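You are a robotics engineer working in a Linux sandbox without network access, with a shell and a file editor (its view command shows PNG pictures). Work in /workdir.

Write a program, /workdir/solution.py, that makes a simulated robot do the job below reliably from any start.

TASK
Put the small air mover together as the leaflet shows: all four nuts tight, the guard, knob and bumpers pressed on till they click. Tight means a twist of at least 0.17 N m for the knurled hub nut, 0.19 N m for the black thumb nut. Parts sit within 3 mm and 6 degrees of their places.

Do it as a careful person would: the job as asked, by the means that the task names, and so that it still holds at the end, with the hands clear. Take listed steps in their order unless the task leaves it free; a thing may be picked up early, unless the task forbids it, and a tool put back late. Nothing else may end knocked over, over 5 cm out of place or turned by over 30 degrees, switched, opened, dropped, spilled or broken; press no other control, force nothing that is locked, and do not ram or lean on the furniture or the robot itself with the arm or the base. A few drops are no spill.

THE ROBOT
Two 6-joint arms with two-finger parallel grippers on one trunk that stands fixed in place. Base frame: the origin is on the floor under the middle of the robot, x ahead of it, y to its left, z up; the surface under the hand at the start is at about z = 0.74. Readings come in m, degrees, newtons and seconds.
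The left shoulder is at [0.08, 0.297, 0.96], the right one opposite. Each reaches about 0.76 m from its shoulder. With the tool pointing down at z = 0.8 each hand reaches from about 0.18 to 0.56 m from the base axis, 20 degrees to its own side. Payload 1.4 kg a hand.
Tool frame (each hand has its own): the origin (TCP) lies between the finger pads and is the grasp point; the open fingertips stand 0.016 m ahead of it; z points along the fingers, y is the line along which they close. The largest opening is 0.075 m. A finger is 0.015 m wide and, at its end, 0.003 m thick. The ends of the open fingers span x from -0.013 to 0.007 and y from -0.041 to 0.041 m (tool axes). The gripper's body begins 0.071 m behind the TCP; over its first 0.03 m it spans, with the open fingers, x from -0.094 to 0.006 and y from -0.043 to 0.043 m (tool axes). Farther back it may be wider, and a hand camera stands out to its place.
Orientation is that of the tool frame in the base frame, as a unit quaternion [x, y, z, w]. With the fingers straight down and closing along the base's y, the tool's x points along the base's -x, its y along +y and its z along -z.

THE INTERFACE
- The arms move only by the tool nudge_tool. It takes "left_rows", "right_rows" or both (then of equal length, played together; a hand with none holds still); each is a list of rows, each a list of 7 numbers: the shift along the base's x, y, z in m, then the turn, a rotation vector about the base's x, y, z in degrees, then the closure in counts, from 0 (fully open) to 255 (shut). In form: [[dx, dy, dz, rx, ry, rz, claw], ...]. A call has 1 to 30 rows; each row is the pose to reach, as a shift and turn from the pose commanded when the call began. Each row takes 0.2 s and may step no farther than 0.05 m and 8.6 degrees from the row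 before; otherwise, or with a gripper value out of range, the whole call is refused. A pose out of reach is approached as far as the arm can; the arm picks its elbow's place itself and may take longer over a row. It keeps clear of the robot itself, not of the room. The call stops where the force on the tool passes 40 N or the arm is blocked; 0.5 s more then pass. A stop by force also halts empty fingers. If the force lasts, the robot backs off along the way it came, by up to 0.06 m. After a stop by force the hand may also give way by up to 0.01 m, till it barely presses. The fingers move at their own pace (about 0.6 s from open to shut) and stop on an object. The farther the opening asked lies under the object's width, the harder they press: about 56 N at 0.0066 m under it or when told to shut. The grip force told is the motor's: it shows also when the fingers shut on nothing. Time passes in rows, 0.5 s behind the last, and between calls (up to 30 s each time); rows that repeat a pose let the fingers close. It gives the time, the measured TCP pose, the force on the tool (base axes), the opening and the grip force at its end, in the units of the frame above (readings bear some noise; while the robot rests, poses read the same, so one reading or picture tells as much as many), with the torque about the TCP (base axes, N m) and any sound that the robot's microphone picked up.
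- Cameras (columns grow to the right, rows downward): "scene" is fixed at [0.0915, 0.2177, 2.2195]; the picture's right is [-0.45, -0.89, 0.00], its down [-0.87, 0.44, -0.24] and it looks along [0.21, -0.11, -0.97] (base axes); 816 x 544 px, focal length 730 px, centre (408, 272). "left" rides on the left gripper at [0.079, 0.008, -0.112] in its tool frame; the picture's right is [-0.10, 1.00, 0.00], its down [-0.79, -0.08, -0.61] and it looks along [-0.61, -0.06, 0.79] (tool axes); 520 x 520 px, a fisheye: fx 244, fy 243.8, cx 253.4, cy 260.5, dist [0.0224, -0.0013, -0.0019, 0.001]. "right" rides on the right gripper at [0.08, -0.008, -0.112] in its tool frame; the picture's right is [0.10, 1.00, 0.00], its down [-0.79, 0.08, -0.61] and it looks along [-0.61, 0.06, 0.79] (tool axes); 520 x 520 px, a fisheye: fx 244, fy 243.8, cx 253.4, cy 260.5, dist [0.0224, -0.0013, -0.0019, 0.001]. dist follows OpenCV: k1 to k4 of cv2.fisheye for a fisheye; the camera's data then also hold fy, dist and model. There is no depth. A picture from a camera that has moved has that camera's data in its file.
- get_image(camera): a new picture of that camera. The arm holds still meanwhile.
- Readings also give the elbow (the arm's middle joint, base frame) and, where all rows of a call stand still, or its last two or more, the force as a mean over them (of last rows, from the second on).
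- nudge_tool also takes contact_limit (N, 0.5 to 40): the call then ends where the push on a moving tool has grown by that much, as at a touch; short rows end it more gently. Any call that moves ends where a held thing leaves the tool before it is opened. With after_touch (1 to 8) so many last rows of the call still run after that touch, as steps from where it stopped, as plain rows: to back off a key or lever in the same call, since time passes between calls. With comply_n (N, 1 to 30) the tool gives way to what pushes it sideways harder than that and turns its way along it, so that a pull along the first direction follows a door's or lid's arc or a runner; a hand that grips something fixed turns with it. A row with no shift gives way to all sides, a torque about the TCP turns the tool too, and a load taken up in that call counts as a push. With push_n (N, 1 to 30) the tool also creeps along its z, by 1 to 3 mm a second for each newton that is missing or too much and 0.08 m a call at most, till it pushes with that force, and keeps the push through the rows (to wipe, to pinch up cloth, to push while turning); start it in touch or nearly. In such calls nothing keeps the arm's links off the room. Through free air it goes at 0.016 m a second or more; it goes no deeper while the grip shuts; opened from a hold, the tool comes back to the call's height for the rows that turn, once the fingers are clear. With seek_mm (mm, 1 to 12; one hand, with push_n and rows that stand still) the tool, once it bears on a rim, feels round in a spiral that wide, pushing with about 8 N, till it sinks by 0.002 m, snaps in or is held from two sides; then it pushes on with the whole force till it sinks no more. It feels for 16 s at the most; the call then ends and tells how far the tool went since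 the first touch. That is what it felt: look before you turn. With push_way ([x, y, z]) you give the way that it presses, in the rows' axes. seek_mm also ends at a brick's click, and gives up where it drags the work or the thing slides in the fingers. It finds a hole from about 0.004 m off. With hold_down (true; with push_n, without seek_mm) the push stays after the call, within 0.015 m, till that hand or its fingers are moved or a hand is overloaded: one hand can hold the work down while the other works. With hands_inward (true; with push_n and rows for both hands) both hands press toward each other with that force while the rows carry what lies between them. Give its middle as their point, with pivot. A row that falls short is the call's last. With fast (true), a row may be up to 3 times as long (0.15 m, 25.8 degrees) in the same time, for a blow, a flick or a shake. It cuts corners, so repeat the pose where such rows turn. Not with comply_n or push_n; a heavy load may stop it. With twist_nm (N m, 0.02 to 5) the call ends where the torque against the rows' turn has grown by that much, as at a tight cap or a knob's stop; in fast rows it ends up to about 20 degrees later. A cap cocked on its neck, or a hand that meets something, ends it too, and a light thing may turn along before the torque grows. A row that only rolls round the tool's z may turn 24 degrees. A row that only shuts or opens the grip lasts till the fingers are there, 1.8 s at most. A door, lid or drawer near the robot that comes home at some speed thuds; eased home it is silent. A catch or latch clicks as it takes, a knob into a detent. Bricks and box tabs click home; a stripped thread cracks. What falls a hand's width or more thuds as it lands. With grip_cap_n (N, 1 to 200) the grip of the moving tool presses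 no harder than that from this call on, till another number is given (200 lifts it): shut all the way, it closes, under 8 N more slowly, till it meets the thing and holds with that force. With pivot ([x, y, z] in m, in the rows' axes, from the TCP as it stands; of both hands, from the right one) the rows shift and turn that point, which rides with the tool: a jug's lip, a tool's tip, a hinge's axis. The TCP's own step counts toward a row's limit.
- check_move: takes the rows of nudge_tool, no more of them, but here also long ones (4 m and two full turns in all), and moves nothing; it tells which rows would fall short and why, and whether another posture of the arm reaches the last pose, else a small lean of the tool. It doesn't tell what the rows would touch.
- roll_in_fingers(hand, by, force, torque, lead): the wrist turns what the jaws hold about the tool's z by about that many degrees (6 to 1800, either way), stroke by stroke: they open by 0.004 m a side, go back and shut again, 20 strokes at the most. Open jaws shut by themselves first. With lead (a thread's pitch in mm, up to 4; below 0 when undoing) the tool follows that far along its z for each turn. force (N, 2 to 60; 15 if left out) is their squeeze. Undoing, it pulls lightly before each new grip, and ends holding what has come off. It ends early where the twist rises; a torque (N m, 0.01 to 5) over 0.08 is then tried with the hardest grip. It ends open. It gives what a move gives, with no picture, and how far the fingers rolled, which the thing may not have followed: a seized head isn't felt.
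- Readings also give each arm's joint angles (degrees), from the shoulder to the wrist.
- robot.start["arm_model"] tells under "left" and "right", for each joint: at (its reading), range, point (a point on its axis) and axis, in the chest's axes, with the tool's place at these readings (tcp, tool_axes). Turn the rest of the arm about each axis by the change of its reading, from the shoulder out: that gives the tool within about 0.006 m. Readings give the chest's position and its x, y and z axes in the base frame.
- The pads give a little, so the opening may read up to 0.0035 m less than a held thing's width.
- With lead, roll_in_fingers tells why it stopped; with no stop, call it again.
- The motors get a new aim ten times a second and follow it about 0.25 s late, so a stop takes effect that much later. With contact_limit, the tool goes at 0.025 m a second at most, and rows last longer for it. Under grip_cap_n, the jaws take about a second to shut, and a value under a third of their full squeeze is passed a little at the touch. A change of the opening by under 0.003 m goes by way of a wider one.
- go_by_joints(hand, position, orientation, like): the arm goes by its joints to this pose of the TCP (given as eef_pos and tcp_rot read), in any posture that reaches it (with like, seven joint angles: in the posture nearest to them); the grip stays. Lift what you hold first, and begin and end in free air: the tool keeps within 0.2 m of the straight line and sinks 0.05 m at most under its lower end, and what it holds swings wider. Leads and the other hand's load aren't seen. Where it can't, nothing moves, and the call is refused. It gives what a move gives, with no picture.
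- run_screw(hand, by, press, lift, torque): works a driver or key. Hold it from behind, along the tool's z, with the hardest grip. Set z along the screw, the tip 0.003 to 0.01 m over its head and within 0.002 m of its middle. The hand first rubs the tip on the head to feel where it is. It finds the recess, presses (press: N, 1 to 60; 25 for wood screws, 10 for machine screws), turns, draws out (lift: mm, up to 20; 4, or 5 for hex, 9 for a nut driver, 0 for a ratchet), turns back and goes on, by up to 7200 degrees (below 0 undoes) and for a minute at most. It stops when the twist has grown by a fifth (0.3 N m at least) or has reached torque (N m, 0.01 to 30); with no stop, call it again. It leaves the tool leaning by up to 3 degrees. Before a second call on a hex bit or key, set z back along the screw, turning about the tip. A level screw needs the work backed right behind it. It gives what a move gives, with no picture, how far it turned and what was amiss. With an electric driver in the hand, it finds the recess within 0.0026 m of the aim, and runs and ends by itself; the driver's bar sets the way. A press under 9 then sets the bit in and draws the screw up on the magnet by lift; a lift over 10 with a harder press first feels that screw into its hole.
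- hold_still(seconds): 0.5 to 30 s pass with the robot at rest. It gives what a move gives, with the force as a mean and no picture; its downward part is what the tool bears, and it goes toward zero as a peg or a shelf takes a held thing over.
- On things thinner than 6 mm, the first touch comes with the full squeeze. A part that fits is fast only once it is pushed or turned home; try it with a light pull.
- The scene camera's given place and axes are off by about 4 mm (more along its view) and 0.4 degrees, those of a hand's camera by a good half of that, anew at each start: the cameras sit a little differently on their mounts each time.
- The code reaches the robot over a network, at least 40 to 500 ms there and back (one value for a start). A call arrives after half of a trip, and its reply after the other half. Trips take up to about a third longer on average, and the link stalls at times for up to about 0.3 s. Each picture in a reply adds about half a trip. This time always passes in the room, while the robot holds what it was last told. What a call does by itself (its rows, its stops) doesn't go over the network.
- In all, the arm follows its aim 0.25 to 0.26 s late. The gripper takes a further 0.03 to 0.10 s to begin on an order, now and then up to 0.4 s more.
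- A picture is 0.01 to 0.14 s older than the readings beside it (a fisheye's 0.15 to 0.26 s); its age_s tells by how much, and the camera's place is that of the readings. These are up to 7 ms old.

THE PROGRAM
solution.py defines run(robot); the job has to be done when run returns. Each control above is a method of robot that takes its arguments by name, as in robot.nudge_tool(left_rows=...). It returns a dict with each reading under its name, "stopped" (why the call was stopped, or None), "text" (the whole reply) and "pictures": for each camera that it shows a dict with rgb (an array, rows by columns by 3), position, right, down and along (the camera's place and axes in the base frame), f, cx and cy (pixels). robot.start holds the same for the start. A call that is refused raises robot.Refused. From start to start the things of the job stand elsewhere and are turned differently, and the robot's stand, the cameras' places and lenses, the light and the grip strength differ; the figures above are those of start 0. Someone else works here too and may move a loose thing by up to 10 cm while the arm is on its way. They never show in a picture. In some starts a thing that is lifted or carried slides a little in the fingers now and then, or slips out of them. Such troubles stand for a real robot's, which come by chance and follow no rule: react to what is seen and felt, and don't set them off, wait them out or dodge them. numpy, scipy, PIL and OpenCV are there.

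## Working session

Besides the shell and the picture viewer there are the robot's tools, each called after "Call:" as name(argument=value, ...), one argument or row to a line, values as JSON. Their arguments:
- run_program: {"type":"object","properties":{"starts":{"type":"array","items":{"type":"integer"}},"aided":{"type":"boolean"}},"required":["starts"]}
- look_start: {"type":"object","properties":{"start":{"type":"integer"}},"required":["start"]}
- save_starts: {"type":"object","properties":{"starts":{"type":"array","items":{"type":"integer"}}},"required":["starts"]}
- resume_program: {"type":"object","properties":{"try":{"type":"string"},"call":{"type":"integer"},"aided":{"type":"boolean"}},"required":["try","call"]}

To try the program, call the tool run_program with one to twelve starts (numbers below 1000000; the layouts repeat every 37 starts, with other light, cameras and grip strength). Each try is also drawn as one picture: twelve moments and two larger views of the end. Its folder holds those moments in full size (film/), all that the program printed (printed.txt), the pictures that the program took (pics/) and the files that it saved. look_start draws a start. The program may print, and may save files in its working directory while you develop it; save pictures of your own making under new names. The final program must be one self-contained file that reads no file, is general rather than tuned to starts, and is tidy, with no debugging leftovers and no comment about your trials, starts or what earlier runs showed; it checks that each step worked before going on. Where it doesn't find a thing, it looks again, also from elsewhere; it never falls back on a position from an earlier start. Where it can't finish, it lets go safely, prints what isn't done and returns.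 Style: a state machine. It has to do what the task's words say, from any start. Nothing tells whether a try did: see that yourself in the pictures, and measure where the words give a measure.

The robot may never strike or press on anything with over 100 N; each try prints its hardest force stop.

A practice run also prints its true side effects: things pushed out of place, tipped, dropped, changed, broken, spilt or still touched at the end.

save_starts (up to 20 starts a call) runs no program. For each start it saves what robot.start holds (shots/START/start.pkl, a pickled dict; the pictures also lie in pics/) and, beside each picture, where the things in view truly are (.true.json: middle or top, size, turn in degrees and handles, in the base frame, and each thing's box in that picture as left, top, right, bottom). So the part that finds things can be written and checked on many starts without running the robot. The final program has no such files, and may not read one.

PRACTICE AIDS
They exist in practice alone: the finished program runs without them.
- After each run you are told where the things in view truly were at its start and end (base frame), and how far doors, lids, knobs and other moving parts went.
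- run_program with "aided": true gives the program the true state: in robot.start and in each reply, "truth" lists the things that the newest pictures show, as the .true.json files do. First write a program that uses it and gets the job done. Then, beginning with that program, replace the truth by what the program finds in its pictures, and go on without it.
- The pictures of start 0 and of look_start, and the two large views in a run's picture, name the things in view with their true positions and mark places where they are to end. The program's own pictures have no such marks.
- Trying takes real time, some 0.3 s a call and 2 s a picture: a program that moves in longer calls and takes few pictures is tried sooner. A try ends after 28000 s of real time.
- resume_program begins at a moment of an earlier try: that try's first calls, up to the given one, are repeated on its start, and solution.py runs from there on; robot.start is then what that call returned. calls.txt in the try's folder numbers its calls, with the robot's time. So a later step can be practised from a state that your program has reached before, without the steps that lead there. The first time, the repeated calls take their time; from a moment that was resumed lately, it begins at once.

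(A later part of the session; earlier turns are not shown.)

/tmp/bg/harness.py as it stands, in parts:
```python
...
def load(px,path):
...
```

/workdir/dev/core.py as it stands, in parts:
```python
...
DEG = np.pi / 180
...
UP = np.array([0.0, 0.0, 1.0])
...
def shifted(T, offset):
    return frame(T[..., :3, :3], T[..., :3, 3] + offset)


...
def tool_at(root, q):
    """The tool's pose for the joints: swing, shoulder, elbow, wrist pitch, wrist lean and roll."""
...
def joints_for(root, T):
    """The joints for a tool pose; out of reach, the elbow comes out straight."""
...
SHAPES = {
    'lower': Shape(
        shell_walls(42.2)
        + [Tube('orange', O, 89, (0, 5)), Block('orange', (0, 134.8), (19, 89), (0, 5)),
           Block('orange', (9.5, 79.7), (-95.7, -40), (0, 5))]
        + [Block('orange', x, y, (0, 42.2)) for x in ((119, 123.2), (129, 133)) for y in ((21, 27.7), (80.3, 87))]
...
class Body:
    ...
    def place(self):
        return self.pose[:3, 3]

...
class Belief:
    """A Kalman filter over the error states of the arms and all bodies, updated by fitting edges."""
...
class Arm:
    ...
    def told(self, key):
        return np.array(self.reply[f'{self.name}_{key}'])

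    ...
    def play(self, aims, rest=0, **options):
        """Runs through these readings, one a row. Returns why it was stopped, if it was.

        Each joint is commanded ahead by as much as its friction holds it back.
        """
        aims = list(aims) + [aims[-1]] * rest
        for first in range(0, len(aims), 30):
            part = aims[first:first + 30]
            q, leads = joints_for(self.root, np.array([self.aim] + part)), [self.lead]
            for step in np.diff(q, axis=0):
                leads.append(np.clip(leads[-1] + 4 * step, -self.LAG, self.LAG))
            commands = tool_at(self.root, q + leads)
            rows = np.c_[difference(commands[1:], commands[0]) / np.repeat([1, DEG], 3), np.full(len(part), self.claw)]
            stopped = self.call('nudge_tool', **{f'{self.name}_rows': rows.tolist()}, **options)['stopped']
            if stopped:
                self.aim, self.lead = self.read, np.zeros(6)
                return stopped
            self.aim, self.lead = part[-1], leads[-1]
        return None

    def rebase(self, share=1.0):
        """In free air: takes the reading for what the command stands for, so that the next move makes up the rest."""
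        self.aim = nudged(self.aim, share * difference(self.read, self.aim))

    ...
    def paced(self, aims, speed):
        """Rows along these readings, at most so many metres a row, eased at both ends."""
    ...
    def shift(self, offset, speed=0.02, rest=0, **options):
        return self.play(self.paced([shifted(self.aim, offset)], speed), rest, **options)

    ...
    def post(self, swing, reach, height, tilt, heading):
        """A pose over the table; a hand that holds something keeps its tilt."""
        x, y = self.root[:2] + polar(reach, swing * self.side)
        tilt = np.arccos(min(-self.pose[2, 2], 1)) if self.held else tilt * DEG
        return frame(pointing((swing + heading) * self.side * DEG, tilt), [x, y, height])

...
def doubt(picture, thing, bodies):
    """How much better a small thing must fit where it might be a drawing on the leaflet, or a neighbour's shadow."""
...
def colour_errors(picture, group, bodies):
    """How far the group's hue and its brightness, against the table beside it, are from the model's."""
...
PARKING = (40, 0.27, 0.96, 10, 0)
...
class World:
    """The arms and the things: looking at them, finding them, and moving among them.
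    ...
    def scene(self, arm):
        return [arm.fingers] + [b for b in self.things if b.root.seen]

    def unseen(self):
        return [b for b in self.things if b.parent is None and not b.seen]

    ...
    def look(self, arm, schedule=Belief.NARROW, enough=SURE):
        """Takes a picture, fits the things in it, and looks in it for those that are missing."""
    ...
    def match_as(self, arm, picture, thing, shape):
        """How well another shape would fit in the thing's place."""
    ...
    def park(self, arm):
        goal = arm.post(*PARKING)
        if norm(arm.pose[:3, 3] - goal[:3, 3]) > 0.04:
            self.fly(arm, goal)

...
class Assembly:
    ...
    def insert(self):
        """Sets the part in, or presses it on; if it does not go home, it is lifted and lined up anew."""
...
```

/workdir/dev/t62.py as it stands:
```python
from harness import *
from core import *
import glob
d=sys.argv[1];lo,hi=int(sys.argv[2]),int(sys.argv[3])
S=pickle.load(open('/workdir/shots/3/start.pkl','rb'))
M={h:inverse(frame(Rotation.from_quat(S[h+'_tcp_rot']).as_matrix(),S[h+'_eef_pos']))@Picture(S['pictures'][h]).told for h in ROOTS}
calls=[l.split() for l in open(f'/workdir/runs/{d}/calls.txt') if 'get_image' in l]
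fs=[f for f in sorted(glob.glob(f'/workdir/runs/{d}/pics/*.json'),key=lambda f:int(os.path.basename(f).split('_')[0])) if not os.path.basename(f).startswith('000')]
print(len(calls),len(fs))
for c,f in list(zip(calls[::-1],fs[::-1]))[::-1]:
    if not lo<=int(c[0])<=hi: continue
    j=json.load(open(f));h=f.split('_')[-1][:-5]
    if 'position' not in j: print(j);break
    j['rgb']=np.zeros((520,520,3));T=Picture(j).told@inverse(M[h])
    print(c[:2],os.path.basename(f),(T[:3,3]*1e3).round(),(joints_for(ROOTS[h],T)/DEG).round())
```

```bash
cd /workdir; grep -B14 'SCREW' runs/028_start70/out.txt | sed 's/STOP stopped in/STOP/; s/(.* hand): the/ /' | cut -c1-190 | tail -62
```

```text
  #298 t432 l 1r [0. 0. 0.] 0d c126.0  -> [488.5  38.8 830.9] F[ 3.9 -1.7  0.5] Mz0.04 g38.1/0  
  #299 t434 l 10r [-4.86 -0.29  1.66] 131d c126.0 {'fast': True} -> [484.5  36.5 833.9] F[-7.   5.  -0.2] Mz-0.06 g38.1/0  
  #300 t436 l 1r [0. 0. 0.] 0d c255.0 {'grip_cap_n': 15} -> [485.1  36.4 833.6] F[ 7.2 -4.5  4.5] Mz-0.03 g22.6/14  
  #301 t438 l 10r [ 4.86  0.28 -2.03] 131d c255.0 {'fast': True, 'twist_nm': 0.15} -> [488.6  38.6 832.1] F[ 5.  -3.6  1.4] Mz-0.09 g22.9/17 STOP row 7   torque grew by the amount asked; the
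  #302 t440 l 1r [0. 0. 0.] 0d c126.0  -> [488.9  39.5 831.9] F[ 0.7  0.1 -0.4] Mz0.07 g37.9/0  
  #303 t441 l 6r [-5.8  -1.47 -0.28] 70d c126.0 {'fast': True} -> [484.4  35.7 833.1] F[-8.5  5.8  0.4] Mz-0.06 g37.9/0  
  #304 look l fin0.78/36 low0.72/482 imp0.82/194 hub0.47/40
  #305 t443 l 3r [-0.78 -3.52  2.89] 3d c126.0  -> [482.1  36.8 832.3] F[ 8.1 -6.3 -0.6] Mz0.04 g37.9/0  
  #306 t444 l 1r [0. 0. 0.] 0d c255.0 {'grip_cap_n': 200} -> [483.8  34.8 832.2] F[-0.2  0.1 -0.4] Mz0.06 g22.4/56  
  #307 t447 l 25r [ 3.61  3.07 -2.3 ] 70d c255.0 {'fast': False, 'twist_nm': 0.27} -> [482.1  37.  831.2] F[-3.7  2.4  0. ] Mz-0.13 g21.0/56 STOP row 9   torque grew by the amount asked; the
  #308 t448 l 1r [0. 0. 0.] 0d c126.0  -> [482.1  37.2 831.1] F[-0.2  0.5 -0.2] Mz-0.01 g38.3/0  
  #309 t450 l 5r [-1.04  0.69 32.3 ] 0d c126.0  -> [481.7  37.8 860.4] F[-0.3  0.8 -2. ] Mz-0.06 g38.3/0  
  #310 look l fin0.77/38 low0.75/500 imp0.82/202 hub0.51/40
@ 215-310 t278+171 cpu3 hub nut SCREW turned 2294 z -7.3 m0.51 TRUE [ 0.3   0.13 72.  ] yaw 172 tilt 0
--
  #552 t811 r 9r [-5.83  3.92  2.61] 101d c255.0 {'fast': True, 'twist_nm': 0.15} -> [543.5 -36.3 855.4] F[-3.1 -2.3  1.1] Mz0.08 g23.8/11  
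  #553 t812 r 1r [0. 0. 0.] 0d c122.0  -> [542.6 -38.1 854. ] F[-6.9 -6.   0.3] Mz0.05 g39.6/0  
  #554 t814 r 9r [ 5.82 -3.93 -2.6 ] 101d c122.0 {'fast': True} -> [550.8 -44.6 851.9] F[-8.  -2.9 -0.3] Mz-0.07 g39.6/0  
  #555 t816 r 1r [0. 0. 0.] 0d c255.0 {'grip_cap_n': 15} -> [552.6 -45.2 851.9] F[5.8 1.2 2.8] Mz-0.03 g23.9/10  
  #556 t819 r 9r [-5.82  3.93  2.6 ] 101d c255.0 {'fast': True, 'twist_nm': 0.15} -> [545.9 -37.2 856.6] F[5.  4.7 2.5] Mz-0.02 g24.4/13 STOP row 9   torque grew by the amount asked; the com
  #557 t820 r 1r [0. 0. 0.] 0d c122.0  -> [543.9 -38.1 853.7] F[4.6 4.4 0.2] Mz-0.04 g39.6/0  
  #558 t822 r 9r [ 4.21 -5.89 -3.5 ] 96d c122.0 {'fast': True} -> [552.5 -42.3 854.3] F[-8.9 -2.6 -0.5] Mz-0.02 g39.6/0  
  #559 look r fin0.84/36 low0.60/305 upp0.70/382 imp0.55/31 cap0.82/81 kno0.76/38 nut0.72/47 gri0.76/25
  #560 t824 r 3r [ 2.62 -2.83  1.88] 2d c122.0  -> [548.8 -44.3 850.8] F[ 8.5  3.2 -1.2] Mz0.01 g39.6/0  
  #561 t825 r 1r [0. 0. 0.] 0d c255.0 {'grip_cap_n': 200} -> [553.5 -45.1 851. ] F[8.3 2.5 0.3] Mz-0.02 g23.3/56  
  #562 t827 r 25r [-9.84  1.74 -3.48] 71d c255.0 {'fast': False, 'twist_nm': 0.27} -> [552.2 -44.2 850.8] F[-9.3 -2.5  0.6] Mz-0.28 g23.3/56 STOP row 5   torque grew by the amount asked; the
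  #563 t828 r 1r [0. 0. 0.] 0d c122.0  -> [553.3 -43.4 853.4] F[-6.3 -2.  -0.5] Mz-0.03 g39.2/0  
  #564 t829 r 5r [-1.1  -0.47 32.07] 0d c122.0  -> [551.1 -43.6 879.7] F[ 0.3  0.5 -3.5] Mz-0.01 g39.2/0  
  #565 look r fin0.86/37 low0.62/272 upp0.76/423 imp0.55/59 cap0.82/80 kno0.77/42 hub0.60/25 nut0.79/50 gri0.77/11
@ 448-565 t623+206 cpu4 nut SCREW turned 2392 z -6.3 m0.79 TRUE [101.96 -10.13  92.  ] yaw 90 tilt 0
--
  #638 t962 l 3r [ 2.99 -2.    1.51] 2d c122.0  -> [494.  136.5 853.9] F[ 7.4 -1.6 -0.4] Mz-0.07 g38.9/0  
  #639 t964 l 1r [0. 0. 0.] 0d c255.0 {'grip_cap_n': 15} -> [493.1 137.8 854. ] F[ 7.2 -4.1  1. ] Mz0.0 g24.5/15  
  #640 t967 l 13r [ 1.34  1.   -3.04] 159d c255.0 {'fast': True, 'twist_nm': 0.15} -> [497.6 137.5 853.4] F[-1.   0.5  0.1] Mz0.1 g24.5/14  
  #641 t968 l 1r [0. 0. 0.] 0d c122.0  -> [497.2 137.9 852.9] F[ 4.6 -1.5  0. ] Mz0.05 g38.7/0  
  #642 t971 l 13r [-4.11  1.01  3.01] 159d c122.0 {'fast': True} -> [493.1 138.3 853.6] F[-0.6 -0.3 -2.4] Mz-0.01 g38.7/0  
  #643 t972 l 1r [0. 0. 0.] 0d c255.0 {'grip_cap_n': 15} -> [492.7 138.3 853.1] F[-8.   2.6 -1.1] Mz-0.04 g24.5/14  
  #644 t976 l 13r [ 4.67 -0.01 -3.23] 159d c255.0 {'fast': True, 'twist_nm': 0.15} -> [497.7 138.  852.4] F[-2.8  0.6 -0.1] Mz-0.23 g24.1/11 STOP row 13   torque grew by the amount asked; th
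  #645 t977 l 1r [0. 0. 0.] 0d c122.0  -> [496.8 138.2 852.2] F[ 0.1  0.  -0.5] Mz-0.04 g39.0/0  
  #646 t980 l 12r [-3.42  0.66  3.51] 168d c122.0 {'fast': True} -> [494.  137.3 855.8] F[-5.2  1.6 -1.4] Mz-0.01 g39.0/0  
  #647 t981 l 1r [0. 0. 0.] 0d c255.0 {'grip_cap_n': 200} -> [493.4 138.2 855.8] F[-3.   0.1  0. ] Mz-0.07 g24.4/56  
  #648 t982 l 25r [ 2.64  0.55 -5.35] 71d c255.0 {'fast': False, 'twist_nm': 0.27} -> [493.1 138.  855.8] F[ 0.1 -0.5  0. ] Mz-0.27 g24.4/56 STOP row 3   torque grew by the amount asked; the
  #649 t983 l 1r [0. 0. 0.] 0d c122.0  -> [494.1 137.7 855.7] F[-1.8  0.   1.1] Mz-0.04 g39.2/0  
  #650 t985 l 5r [-1.32  0.45 32.35] 0d c122.0  -> [492.2 139.  884.3] F[ 2.1 -1.3 -1.7] Mz-0.03 g39.2/0  
  #651 look l fin0.86/38 low0.50/7 upp0.72/277 imp0.53/20 hub0.58/30 nut0.77/47
@ 593-651 t863+122 cpu2 nut SCREW turned 2190 z -6.7 m0.77 TRUE [-64.83  77.65  92.  ] yaw -7 tilt 0
--
  #733 look l fin0.80/37 low0.70/190 upp0.72/325 imp0.32/19 cap0.82/79 kno0.79/38 nut0.79/48 nut0.67/47 nut0.50/12
  #734 t1132 l 1r [0. 0. 0.] 0d c255.0 {'grip_cap_n': 15} -> [394.7  -7.2 853.1] F[-4.8  4.1 -0.1] Mz-0.06 g25.3/15  
  #735 t1136 l 11r [ 5.31  1.73 -3.04] 172d c255.0 {'fast': True, 'twist_nm': 0.15} -> [399.6  -6.5 850.7] F[ 2.6 -2.5  3.3] Mz0.18 g23.6/16  
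  #736 t1137 l 1r [0. 0. 0.] 0d c122.0  -> [399.2  -5.2 849.5] F[ 4.1 -4.4  2.3] Mz0.02 g38.7/0  
  #737 t1139 l 11r [-5.78 -1.74  2.67] 171d c122.0 {'fast': True} -> [395.3  -7.6 853.9] F[ 0.5 -1.3  0.5] Mz-0.04 g38.7/0  
  #738 t1141 l 1r [0. 0. 0.] 0d c255.0 {'grip_cap_n': 15} -> [394.8  -7.4 853.3] F[ 4.9 -4.5  5.3] Mz-0.07 g24.6/14  
  #739 t1142 l 11r [ 5.68  2.18 -3.12] 171d c255.0 {'fast': True, 'twist_nm': 0.15} -> [394.5  -7.8 852.8] F[ 6.1 -3.2  3.4] Mz-0.14 g25.4/15 STOP row 3   torque grew by the amount asked; th
  #740 t1144 l 1r [0. 0. 0.] 0d c122.0  -> [394.1  -7.3 852.4] F[ 1.2 -0.3  0.7] Mz0.04 g39.1/0  
  #741 t1144 l 2r [-1.04 -0.14 -0.59] 7d c122.0 {'fast': True} -> [395.2  -7.2 853.5] F[-0.2  0.8 -0.2] Mz-0.01 g39.1/0  
  #742 t1146 l 1r [0. 0. 0.] 0d c255.0 {'grip_cap_n': 200} -> [394.4  -7.1 853.5] F[ 0.3 -0.8  1.9] Mz0.03 g23.5/56  
  #743 t1148 l 26r [ 4.06  1.19 -2.29] 71d c255.0 {'fast': False, 'twist_nm': 0.27} -> [394.8  -6.7 853.5] F[-0.2 -0.6  0.2] Mz-0.02 g23.5/56 STOP row 6   torque grew by the amount asked; th
  #744 t1149 l 1r [0. 0. 0.] 0d c122.0  -> [394.8  -6.6 853.5] F[0.9 0.1 0.2] Mz-0.05 g39.7/0  
  #745 t1150 l 5r [-1.03  0.89 32.3 ] 0d c122.0  -> [393.6  -5.6 882.6] F[ 1.   0.  -2.2] Mz-0.05 g39.7/0  
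  #746 look l fin0.81/34 low0.68/217 upp0.76/358 imp0.39/23 cap0.84/71 kno0.83/37 nut0.80/44 nut0.77/46 nut0.76/50
@ 676-746 t1014+137 cpu3 nut SCREW turned 2220 z -6.0 m0.77 TRUE [-35.34 -96.84  92.  ] yaw -95 tilt 0
```

```bash
cd /workdir/dev; cat > t63.py <<'E'
from harness import *
import glob,re,collections
c=collections.Counter();ex={}
for f in sorted(glob.glob('/workdir/runs/02*/log.pkl')):
    fh=open(f,'rb')
    while True:
        try: e=pickle.load(fh)
        except Exception: break
        if e['name']!='nudge_tool': continue
        for l in e['r']['text'].split('\n'):
            k=re.sub(r'[-0-9.]+','N',l)[:70]
            c[k]+=1;ex[k]=(f[14:-8],e['n'],l[:400])
for k,v in c.most_common(60):
    if v<3000: print(v,ex[k])
print(e['r'].keys())
E
timeout 100 python t63.py
cat > ../solution.py <<'E'
import sys;sys.path.insert(0,'/workdir/dev')
from harness import *
from core import *
def run(robot):
    w=World(robot);l,r=w.arms
    def show(a,tag):
        print('==',tag,'read',a.read[:3,3]*1e3,'aim',a.aim[:3,3]*1e3,'q',joints_for(a.root,a.read)/DEG,a.told('joint angles'),'stopped',a.reply['stopped'])
        print([x for x in a.reply['text'].split('\n') if not x.startswith(('left_','right_','chest','clock','truth','{','[','  '))])
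    w.park(r);show(r,'park')
    T=tool_at(l.root,np.array([-38,55,40,70,29,66])*DEG)
    l.play(l.paced([T],.03),2);show(l,'there')
    l.shift(.05*UP,.012,1);show(l,'up')
    l.play([l.aim]);show(l,'still')
    l.shift(np.array([-.03,.02,0]),.012,1);show(l,'back')
    l.rebase();l.play(l.paced([shifted(T,[-.02,.02,0])],.03),2);show(l,'there')
    G=shifted(tool_at(r.root,np.array([20,45,45,74,28,68])*DEG),[0,.1,0])
    r.play(r.paced([G],.03),2);show(r,'near')
    r.play([r.aim]);show(r,'still')
    r.shift(np.array([0,-.05,0]),.012,1);show(r,'back')
E
```

```text
2972 ('028_start98', 847, 'left_mean force: [0.46, 0.53, -0.26]')
2972 ('028_start98', 847, 'right_mean force: [2.75, -2.3, 0.79]')
107 ('028_start72', 746, 'stops so far: 2, the hardest at 51 N')
58 ('028_start98', 842, 'heard: snap')
50 ('028_start98', 759, 'stopped in row 3 (right hand): the torque grew by the amount asked; the commanded pose is now the measured one')
46 ('028_start98', 666, 'stopped in row 4 (left hand): the torque grew by the amount asked; the commanded pose is now the measured one')
3 ('028_start72', 710, 'stopped in row 7 (right hand): the force on the tool passed its limit at 40 N (the readings are from after the stop); the commanded pose is now the measured one')
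1 ('028_start72', 684, 'stopped in row 9 (left hand): the force on the tool passed its limit at 51 N (the readings are from after the stop); the commanded pose is now the measured one')
dict_keys(['stopped', 'text', 'clock', 'left_eef_pos', 'left_tcp_rot', 'left_wrist_force', 'left_mean force', 'left_wrist_torque', 'left_finger_gap', 'left_grip_force', 'left_joint angles', 'left_elbow', 'right_eef_pos', 'right_tcp_rot', 'right_wrist_force', 'right_mean force', 'right_wrist_torque', 'right_finger_gap', 'right_grip_force', 'right_joint angles', 'right_elbow', "right joints allow a turn about the tool's z of", 'chest position', 'chest axes', 'truth', 'pictures'])
```

Call:
run_program(
  starts=[186],
  aided=true,
)

```text
start 186: the program ran to its end; ended at 21 s after 9 calls; force stops 0; side effects: none; picture: runs/030_start186/film.png
truly, at the start (base frame, m): lower fan shell middle [0.385, -0.078, 0.792], turned -89.0 degrees; rubber motor mount middle [0.308, 0.101, 0.747], turned -76.0 degrees; rubber motor mount middle [0.271, 0.29, 0.747], turned -141.0 degrees; rubber motor mount middle [0.353, 0.097, 0.747], turned -170.0 degrees; fan motor middle [0.307, -0.321, 0.771], turned -140.0 degrees; white impeller middle [0.521, -0.322, 0.754], turned -103.0 degrees; green capacitor middle [0.352, -0.43, 0.763], turned 79.0 degrees; snout grille middle [0.535, -0.435, 0.784], turned -90.0 degrees; upper fan shell middle [0.476, 0.237, 0.771], turned -90.0 degrees; knurled hub nut middle [0.403, -0.288, 0.747], turned -176.0 degrees; inlet guard middle [0.392, -0.547, 0.753], turned -70.0 degrees; yellow speed knob middle [0.541, 0.059, 0.749], turned -60.0 degrees; black thumb nut middle [0.3, 0.181, 0.748], turned -179.0 degrees; black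 thumb nut middle [0.593, 0.074, 0.748], turned 66.0 degrees; black thumb nut middle [0.437, 0.084, 0.748], turned -37.0 degrees; rubber bumper middle [0.243, 0.154, 0.749], turned -41.0 degrees
truly, at the end (base frame, m): lower fan shell middle [0.385, -0.078, 0.792], turned -89.0 degrees; rubber motor mount middle [0.308, 0.101, 0.747], turned -76.0 degrees; rubber motor mount middle [0.271, 0.29, 0.747], turned -141.0 degrees; rubber motor mount middle [0.353, 0.097, 0.747], turned -170.0 degrees; fan motor middle [0.307, -0.321, 0.771], turned -140.0 degrees; white impeller middle [0.521, -0.322, 0.754], turned -103.0 degrees; green capacitor middle [0.352, -0.43, 0.763], turned 79.0 degrees; snout grille middle [0.535, -0.435, 0.784], turned -90.0 degrees; upper fan shell middle [0.476, 0.237, 0.771], turned -90.0 degrees; knurled hub nut middle [0.403, -0.288, 0.747], turned -176.0 degrees; inlet guard middle [0.392, -0.547, 0.753], turned -70.0 degrees; yellow speed knob middle [0.541, 0.059, 0.749], turned -60.0 degrees; black thumb nut middle [0.3, 0.181, 0.748], turned -179.0 degrees; black thumb nut middle [0.593, 0.074, 0.748], turned 66.0 degrees; black thumb nut middle [0.437, 0.084, 0.748], turned -37.0 degrees; rubber bumper middle [0.243, 0.154, 0.749], turned -41.0 degrees
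== park read [ 267.3 -473.1  959.3] aim [ 267.07 -473.33  959.65] q [-39.96  -0.36 108.76  61.15   0.13  -0.09] [-39.9  -0.3   0.  108.7  61.2  89.9   0. ] stopped None
["right joints allow a turn about the tool's z of: [120.0, -120.0]"]
== there read [508.4  11.2 915.2] aim [505.72   9.46 914.42] q [-37.63  54.91  40.04  69.59  28.81  65.56] [ 37.7  55.1   0.   39.8  69.8 118.8  65.6] stopped None
["left joints allow a turn about the tool's z of: [20.0, -50.0]"]
== up read [503.3  12.9 967.8] aim [505.72   9.46 964.42] q [-37.86  62.03  13.76  87.83  28.97  66.05] [ 37.8  61.2   0.   15.4  87.  118.9  66. ] stopped None
["left joints allow a turn about the tool's z of: [0.0, -50.0]"]
== still read [501.3  14.5 965.5] aim [505.72   9.46 964.42] q [-37.82  61.92  14.39  88.12  28.84  65.97] [ 37.8  61.6   0.   15.1  87.8 118.9  66. ] stopped None
["left joints allow a turn about the tool's z of: [0.0, -50.0]"]
== back read [475.9  29.6 964.6] aim [475.72  29.46 964.42] q [-38.32  44.36  47.6   73.64  29.14  66.56] [ 38.3  44.3   0.   47.8  73.4 119.   66.5] stopped None
["left joints allow a turn about the tool's z of: [60.0, -50.0]"]
== there read [485.   30.4 913.2] aim [485.72  29.46 914.42] q [-37.56  43.82  60.44  60.2   28.9   65.2 ] [ 37.6  43.7   0.   60.6  60.  118.9  65.1] stopped None
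["left joints allow a turn about the tool's z of: [190.0, -50.0]"]
== near read [ 460.  -100.5  966.9] aim [517.33  11.2  971.44] q [23.19 25.76 76.96 54.47 17.19 33.64] [ 23.2  25.7   0.   76.9  54.5  72.8 -33.6] stopped None
['right hand out of reach, approached as far as the arm can: row 17 (row 17: the arm would meet the other arm; short by 0.008 m and 2.0 degrees)', "right joints allow a turn about the tool's z of: [0.0, 0.0]"]
== still read [ 459.2 -100.   967.3] aim [517.33  11.2  971.44] q [23.21 25.68 76.98 54.63 17.54 34.26] [ 23.2  25.8   0.   76.9  54.7  72.5 -34.3] stopped None
["right joints allow a turn about the tool's z of: [0.0, 0.0]"]
== back read [ 470.6 -143.1  974.5] aim [517.33 -38.8  971.44] q [17.02 24.96 76.25 57.69 19.92 40.41] [ 17.   24.9   0.   76.4  57.6  70.1 -40.4] stopped None
["right joints allow a turn about the tool's z of: [160.0, -70.0]"]
```

```bash
cd /workdir/dev; cp core_029.py ../solution.py; python - <<'E'
from harness import *
from core import *
class F: start=pickle.load(open('/workdir/shots/3/start.pkl','rb'))
w=World(F);r=w.arms[1];r.aim=r.post(*PARKING)
G=shifted(tool_at(r.root,np.array([20,45,45,74,28,68])*DEG),[0,.1,0])
for k,p in enumerate(r.paced([G],.03)[14:19]): print(k+15,p[:3,3]*1e3,joints_for(r.root,p)/DEG)
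E
python t62.py 029_start218 520 900 | awk '{print}' | cut -c1-100 | tail -120
```

```text
15 [ 439.79 -138.84  967.9 ] [19.61 18.3  86.96 51.95 15.28 27.3 ]
16 [ 451.72 -115.76  968.45] [21.77 22.42 81.36 53.19 16.67 31.23]
17 [463.65 -92.67 968.99] [23.72 26.98 74.83 55.11 18.1  35.39]
18 [475.58 -69.59 969.54] [25.49 32.12 67.04 57.89 19.57 39.79]
19 [487.5  -46.51 970.08] [27.09 38.12 57.37 61.87 21.05 44.4 ]
268 268
['530', '916.8'] 583_right.json [552. -51. 855.] [21. 58. 48. 56. 32. 62.]
['543', '946.1'] 597_right.json [552. -50. 854.] [21. 58. 49. 55. 32. 61.]
['556', '975.3'] 610_right.json [551. -51. 853.] [21. 58. 49. 55. 32. 61.]
['569', '1004.0'] 624_right.json [551. -52. 852.] [21. 57. 51. 53. 32. 61.]
['582', '1033.5'] 637_right.json [551. -52. 852.] [21. 57. 51. 54. 32. 62.]
['595', '1063.0'] 651_right.json [550. -52. 852.] [21. 57. 51. 54. 32. 62.]
['601', '1072.0'] 657_right.json [551. -51. 880.] [22. 50. 59. 46. 28. 49.]
['604', '1081.1'] 660_left.json [505. 491. 793.] [23. 59. 58. 55.  3. 13.]
['606', '1083.7'] 662_left.json [504. 490. 761.] [23. 61. 61. 49.  3. 13.]
['610', '1090.9'] 666_left.json [494. 132. 888.] [-22.  50.  54.  68.   1.  -2.]
['612', '1093.6'] 668_left.json [498. 134. 873.] [-21.  50.  57.  64.   1.  -2.]
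['616', '1099.0'] 672_left.json [499. 140. 872.] [-20.  50.  56.  65.   0.  -3.]
['618', '1101.4'] 674_left.json [497. 134. 871.] [-21.  51.  56.  65.   1.  -2.]
['621', '1105.2'] 677_left.json [496. 134. 857.] [-21.  51.  59.  62.   1.  -2.]
['625', '1110.0'] 682_left.json [495. 134. 884.] [-21.  50.  54.  68.   1.  -2.]
['627', '1115.4'] 684_left.json [495. 129. 885.] [-20.  51.  52.  80.  10.  91.]
['629', '1118.1'] 686_left.json [496. 131. 861.] [-20.  51.  57.  74.  10.  91.]
['642', '1150.6'] 699_left.json [494. 132. 861.] [-20.  51.  58.  74.  10.  91.]
['656', '1184.8'] 714_left.json [493. 131. 856.] [-20.  51.  59.  73.  11.  92.]
['670', '1217.8'] 728_left.json [495. 131. 854.] [-20.  51.  59.  72.  10.  91.]
['684', '1249.3'] 743_left.json [495. 131. 855.] [-20.  51.  58.  73.  11.  92.]
['690', '1258.5'] 749_left.json [493. 132. 882.] [-20.  50.  55.  76.  10.  81.]
['692', '1263.7'] 751_left.json [209.  61. 901.] [-55.  15. 106.  60.   1.  22.]
['694', '1268.7'] 753_left.json [208.  59. 900.] [-63.  14. 107.  60.   0. -30.]
['696', '1272.4'] 755_left.json [298.  26. 919.] [-50.  23.  90.  59.   0.  -3.]
['698', '1276.9'] 757_left.json [325. 207. 902.] [-16.  15. 106.  61.   1.  23.]
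['700', '1281.4'] 759_left.json [330. 203. 899.] [-24.  16. 106.  60.   0. -29.]
['702', '1287.0'] 761_left.json [325. 391. 899.] [ 22.  15. 107.  60.   1.  24.]
['704', '1291.0'] 763_left.json [325. 390. 900.] [ 14.  15. 107.  61.   1. -27.]
['706', '1295.7'] 766_left.json [342. -28. 900.] [-49.  41.  67.  66.   5.  25.]
['708', '1300.1'] 768_left.json [345. -27. 900.] [-50.  40.  69.  64.  -4. -32.]
['710', '1306.1'] 770_left.json [359. 500. 921.] [33. 22. 91. 59.  1. -1.]
['712', '1309.4'] 772_left.json [401. 268. 919.] [-6. 18. 96. 57.  0. -3.]
['714', '1313.0'] 774_left.json [436.  85. 899.] [-29.  41.  67.  65.   5.  26.]
['716', '1317.3'] 776_left.json [439.  86. 901.] [-31.  40.  67.  65.  -4. -32.]
['718', '1320.5'] 778_left.json [463. -35. 919.] [-40.  48.  51.  57.   1.  -3.]
['720', '1325.8'] 780_left.json [450. 476. 900.] [25. 39. 69. 65.  6. 27.]
['722', '1329.8'] 782_left.json [457. 478. 902.] [ 23.  39.  69.  64.  -5. -31.]
['724', '1333.2'] 784_left.json [489. 259. 898.] [-5. 40. 68. 65.  5. 26.]
['726', '1337.4'] 786_left.json [494. 261. 901.] [ -7.  40.  68.  64.  -4. -31.]
['728', '1341.1'] 788_left.json [548.  18. 900.] [-33.  62.  30.  63.  16.  26.]
['730', '1345.4'] 790_left.json [553.  19. 898.] [-28.  61.  33.  61. -15. -32.]
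['732', '1350.2'] 792_left.json [566. 433. 923.] [14. 59. 29. 74.  1. -3.]
['734', '1353.8'] 794_left.json [606. 155. 920.] [-15.  57.  35.  59.   1.  -3.]
['736', '1358.1'] 796_left.json [604. 441. 896.] [12. 61. 34. 61. 17. 26.]
['738', '1362.1'] 798_left.json [607. 440. 898.] [ 16.  59.  37.  59. -15. -31.]
['740', '1365.8'] 801_left.json [621. 248. 898.] [-8. 62. 30. 64. 16. 26.]
['742', '1369.8'] 803_left.json [624. 249. 900.] [ -3.  60.  34.  61. -15. -31.]
['745', '1379.2'] 806_right.json [204. -59. 898.] [ 56.  13. 108.  58.  -1. -23.]
['747', '1384.0'] 808_right.json [208. -57. 899.] [ 64.  13. 109.  58.  -2.  29.]
['749', '1387.7'] 810_right.json [298. -26. 920.] [50. 21. 92. 56. -2.  3.]
['751', '1392.1'] 812_right.json [ 325. -208.  900.] [ 17.  13. 108.  59.  -2. -24.]
['753', '1396.5'] 814_right.json [ 328. -205.  899.] [ 25.  14. 108.  58.  -2.  28.]
['755', '1402.0'] 816_right.json [ 322. -399.  899.] [-23.  13. 109.  58.  -2. -24.]
['757', '1406.0'] 818_right.json [ 323. -399.  899.] [-15.  13. 108.  59.  -2.  28.]
['759', '1410.9'] 820_right.json [336.  26. 896.] [ 50.  39.  71.  63.  -7. -26.]
['761', '1415.4'] 822_right.json [342.  31. 901.] [51. 38. 71. 62.  3. 31.]
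['763', '1421.3'] 824_right.json [ 354. -507.  921.] [-34.  20.  93.  56.  -2.   2.]
['765', '1424.7'] 826_right.json [ 401. -273.  919.] [ 6. 17. 98. 55. -2.  2.]
['767', '1428.2'] 828_right.json [434. -87. 899.] [ 30.  38.  71.  62.  -7. -26.]
['769', '1432.6'] 830_right.json [437. -86. 901.] [32. 38. 71. 62.  3. 31.]
['771', '1435.9'] 832_right.json [461.  34. 921.] [41. 45. 56. 54. -2.  3.]
['773', '1441.3'] 835_right.json [ 448. -482.  900.] [-25.  38.  72.  62.  -7. -27.]
['775', '1445.3'] 837_right.json [ 452. -483.  900.] [-23.  38.  71.  62.   3.  31.]
['777', '1448.6'] 839_right.json [ 488. -263.  898.] [  5.  38.  71.  63.  -7. -26.]
['779', '1452.8'] 841_right.json [ 491. -265.  900.] [ 6. 38. 72. 62.  3. 31.]
['781', '1456.6'] 843_right.json [546. -19. 902.] [ 33.  56.  41.  56. -18. -26.]
['783', '1460.9'] 845_right.json [553. -18. 904.] [28. 57. 40. 56. 13. 31.]
['785', '1465.7'] 847_right.json [ 561. -437.  921.] [-15.  53.  40.  67.  -2.   2.]
['787', '1469.3'] 849_right.json [ 603. -157.  918.] [16. 52. 45. 53. -2.  2.]
['789', '1473.5'] 851_right.json [ 602. -445.  902.] [-12.  57.  41.  57. -18. -27.]
['791', '1477.5'] 853_right.json [ 602. -444.  899.] [-17.  56.  42.  56.  13.  31.]
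['793', '1481.0'] 855_right.json [ 618. -253.  900.] [  8.  56.  41.  56. -18. -26.]
['795', '1485.0'] 857_right.json [ 625. -251.  906.] [ 3. 56. 42. 55. 14. 31.]
['799', '1489.3'] 861_left.json [266. 466. 957.] [ 38.   1. 108.  63.   1.  -2.]
['802', '1498.0'] 864_left.json [206.  61. 898.] [-55.  15. 107.  60.  -0.  22.]
['804', '1502.9'] 866_left.json [210.  61. 900.] [-63.  14. 108.  60.   1. -30.]
['806', '1506.5'] 868_left.json [299.  27. 920.] [-49.  23.  90.  59.   0.  -4.]
['808', '1512.1'] 870_left.json [528. 186. 794.] [-13.  59.  58.  57.   7.  39.]
['810', '1514.7'] 872_left.json [528. 182. 762.] [-13.  62.  60.  52.   7.  40.]
['814', '1522.7'] 877_left.json [394.  -8. 889.] [-43.  46.  60.  66.   1.  -0.]
['816', '1525.2'] 879_left.json [395.  -8. 874.] [-43.  47.  62.  63.   1.  -1.]
['818', '1527.2'] 881_left.json [397.  -7. 875.] [-43.  47.  62.  63.   1.  -1.]
['820', '1529.1'] 883_left.json [394.  -5. 870.] [-43.  47.  63.  62.   1.  -1.]
['822', '1531.0'] 885_left.json [395.  -6. 875.] [-43.  47.  62.  63.   1.  -1.]
['826', '1536.2'] 889_left.json [399.  -2. 871.] [-42.  46.  64.  61.   1.  -2.]
['828', '1538.5'] 891_left.json [396.  -6. 874.] [-43.  46.  63.  62.   1.  -1.]
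['830', '1540.4'] 893_left.json [394.  -8. 874.] [-43.  46.  63.  62.   1.  -1.]
['833', '1544.2'] 896_left.json [395.  -7. 860.] [-43.  47.  65.  60.   1.  -1.]
['837', '1548.9'] 900_left.json [395.  -7. 890.] [-43.  47.  58.  67.   0.  -0.]
['840', '1561.0'] 903_right.json [392.  -9. 887.] [48. 41. 71. 69. -2. 90.]
['842', '1563.7'] 905_right.json [397.  -8. 862.] [48. 42. 74. 64. -3. 91.]
['855', '1593.6'] 918_right.json [396.  -7. 859.] [47. 42. 74. 63. -2. 91.]
['869', '1624.5'] 933_right.json [397.  -9. 858.] [48. 42. 75. 63. -3. 91.]
['883', '1654.7'] 947_right.json [395.  -6. 856.] [48. 43. 75. 63. -2. 91.]
['897', '1685.8'] 962_right.json [397. -10. 855.] [48. 42. 77. 62. -3. 91.]
```

View /workdir/runs/029_start218/film.png

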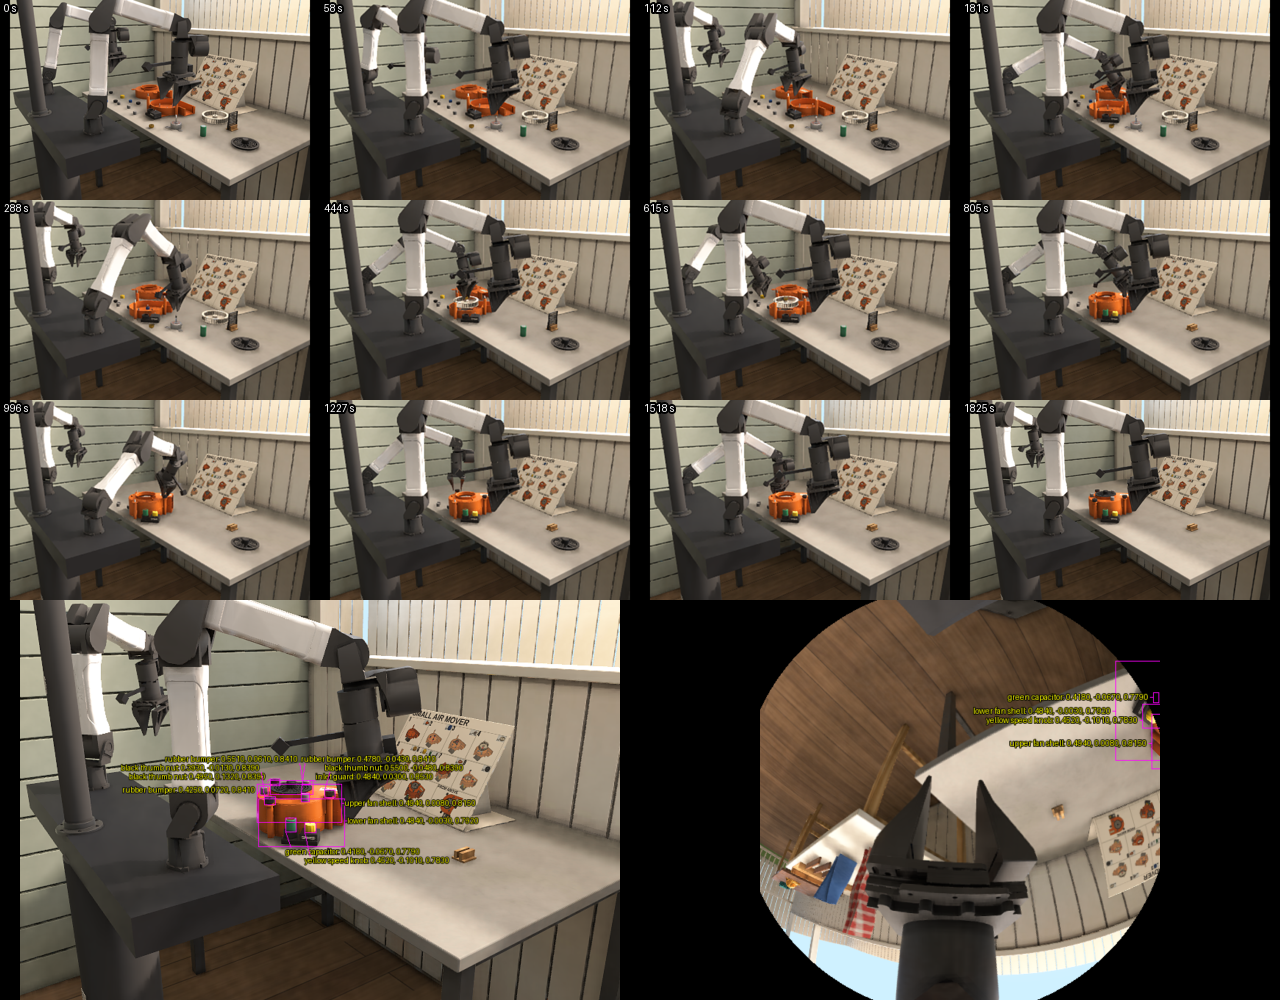

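```bash
cd /workdir/dev; export OMP_NUM_THREADS=1 OPENBLAS_NUM_THREADS=1; cat > sv.py <<'E'
from harness import *
from core import *
import glob
from PIL import Image
class Pics:
    class Refused(Exception): pass
    def __init__(s,d):
        s.start=pickle.load(open('/workdir/shots/3/start.pkl','rb'))
        s.fs=[f for f in sorted(glob.glob(f'/workdir/runs/{d}/pics/*.json'),key=lambda f:int(os.path.basename(f).split('_')[0])) if not os.path.basename(f).startswith('000')];s.k=0
    def get_image(s,camera):
        f=s.fs[s.k];j=json.load(open(f));j['rgb']=np.array(Image.open(f[:-4]+'png').convert('RGB'));s.k+=1
        return {'pictures':{camera:j}}
def survey(d,verbose=False):
    R=Pics(d);w=World(R);tr=World.trial
    def trial(self,arm,p,thing,pose):
        e=tr(self,arm,p,thing,pose)
        if verbose and thing.kind in('nut','bumper') and thing.match>.6: print('    ',thing.kind,thing.place[:2],f'{thing.match:.2f}/{thing.shown} e{e:.1f} doubt {doubt(p,thing,self.scene(arm)):.2f}',colour_errors(p,[thing],self.scene(arm)), f'asnut {self.match_as(arm,p,thing,SHAPES["nut"]):.2f}' if e else '')
        return e
    World.trial=trial
    while True:
        f=R.fs[R.k];arm=w.arms[f.endswith('right.json')]
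        if json.load(open(f))['position'][2]<.97 or R.k>34: break
        before=w.unseen();p=w.look(arm,Belief.WIDE)
        if verbose: print(os.path.basename(f),[(b.kind,b.place[:2].round(2).tolist()) for b in before if b.seen],'lost',[b.kind for b in w.unseen() if b not in before])
        if R.k>=12 and not w.unseen(): break
    World.trial=tr
    print(d,R.k,'unseen',[b.kind for b in w.unseen()],[(b.kind[0],b.lean,*b.place[:2].round(2).tolist()) for b in w.things if b.kind in('nut','bumper')],flush=True)
if __name__=='__main__':
    for d in sys.argv[2:]: survey(d,sys.argv[1]=='v')
E
timeout 200 python sv.py v 029_start218 | cut -c1-220 | head -50
```

```text
004_left.json [] lost []
006_left.json [('lower', [0.6, -0.0]), ('capacitor', [0.51, -0.36]), ('hub nut', [0.39, -0.15]), ('mount', [0.63, 0.12]), ('motor', [0.48, -0.22])] lost []
     nut [0.53 0.18] 0.68/46 e0.0 doubt 0.00 [0.   0.15] 
     bumper [0.53 0.18] 0.82/16 e4.4 doubt 0.00 [0.02 0.32] asnut 0.68
009_left.json [('upper', [0.69, 0.3]), ('bumper', [0.53, 0.18])] lost []
     nut [0.51 0.49] 0.83/45 e12.5 doubt 0.00 [0.01 0.  ] asnut 0.83
011_left.json [('knob', [0.52, 0.36]), ('mount', [0.51, 0.25]), ('nut', [0.51, 0.49])] lost []
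     nut [0.44 0.3 ] 0.86/47 e14.5 doubt 0.00 [0.02 0.02] asnut 0.86
     bumper [0.43 0.05] 0.86/26 e8.1 doubt 0.00 [0.03 0.14] asnut 0.24
     bumper [0.45 0.15] 0.86/24 e7.4 doubt 0.00 [0.03 0.07] asnut 0.26
014_left.json [('mount', [0.4, 0.34]), ('nut', [0.44, 0.3]), ('bumper', [0.43, 0.05]), ('bumper', [0.45, 0.15])] lost []
016_left.json [] lost []
020_right.json [] lost []
023_right.json [] lost []
025_right.json [('impeller', [0.71, -0.25]), ('stand', [0.69, -0.39])] lost []
028_right.json [('guard', [0.6, -0.52])] lost []
030_right.json [] lost []
033_right.json [] lost []
037_left.json [] lost []
039_left.json [] lost []
042_left.json [] lost []
044_left.json [] lost []
047_left.json [] lost []
049_left.json [] lost []
052_left.json [] lost []
029_start218 19 unseen ['nut'] [('n', 0, 0.5, 0.5), ('n', 0, 0.44, 0.3), ('n', 0, -9.0, 0.0), ('b', 0, 0.53, 0.18), ('b', 0, 0.43, 0.05), ('b', 0, 0.45, 0.16)]
```

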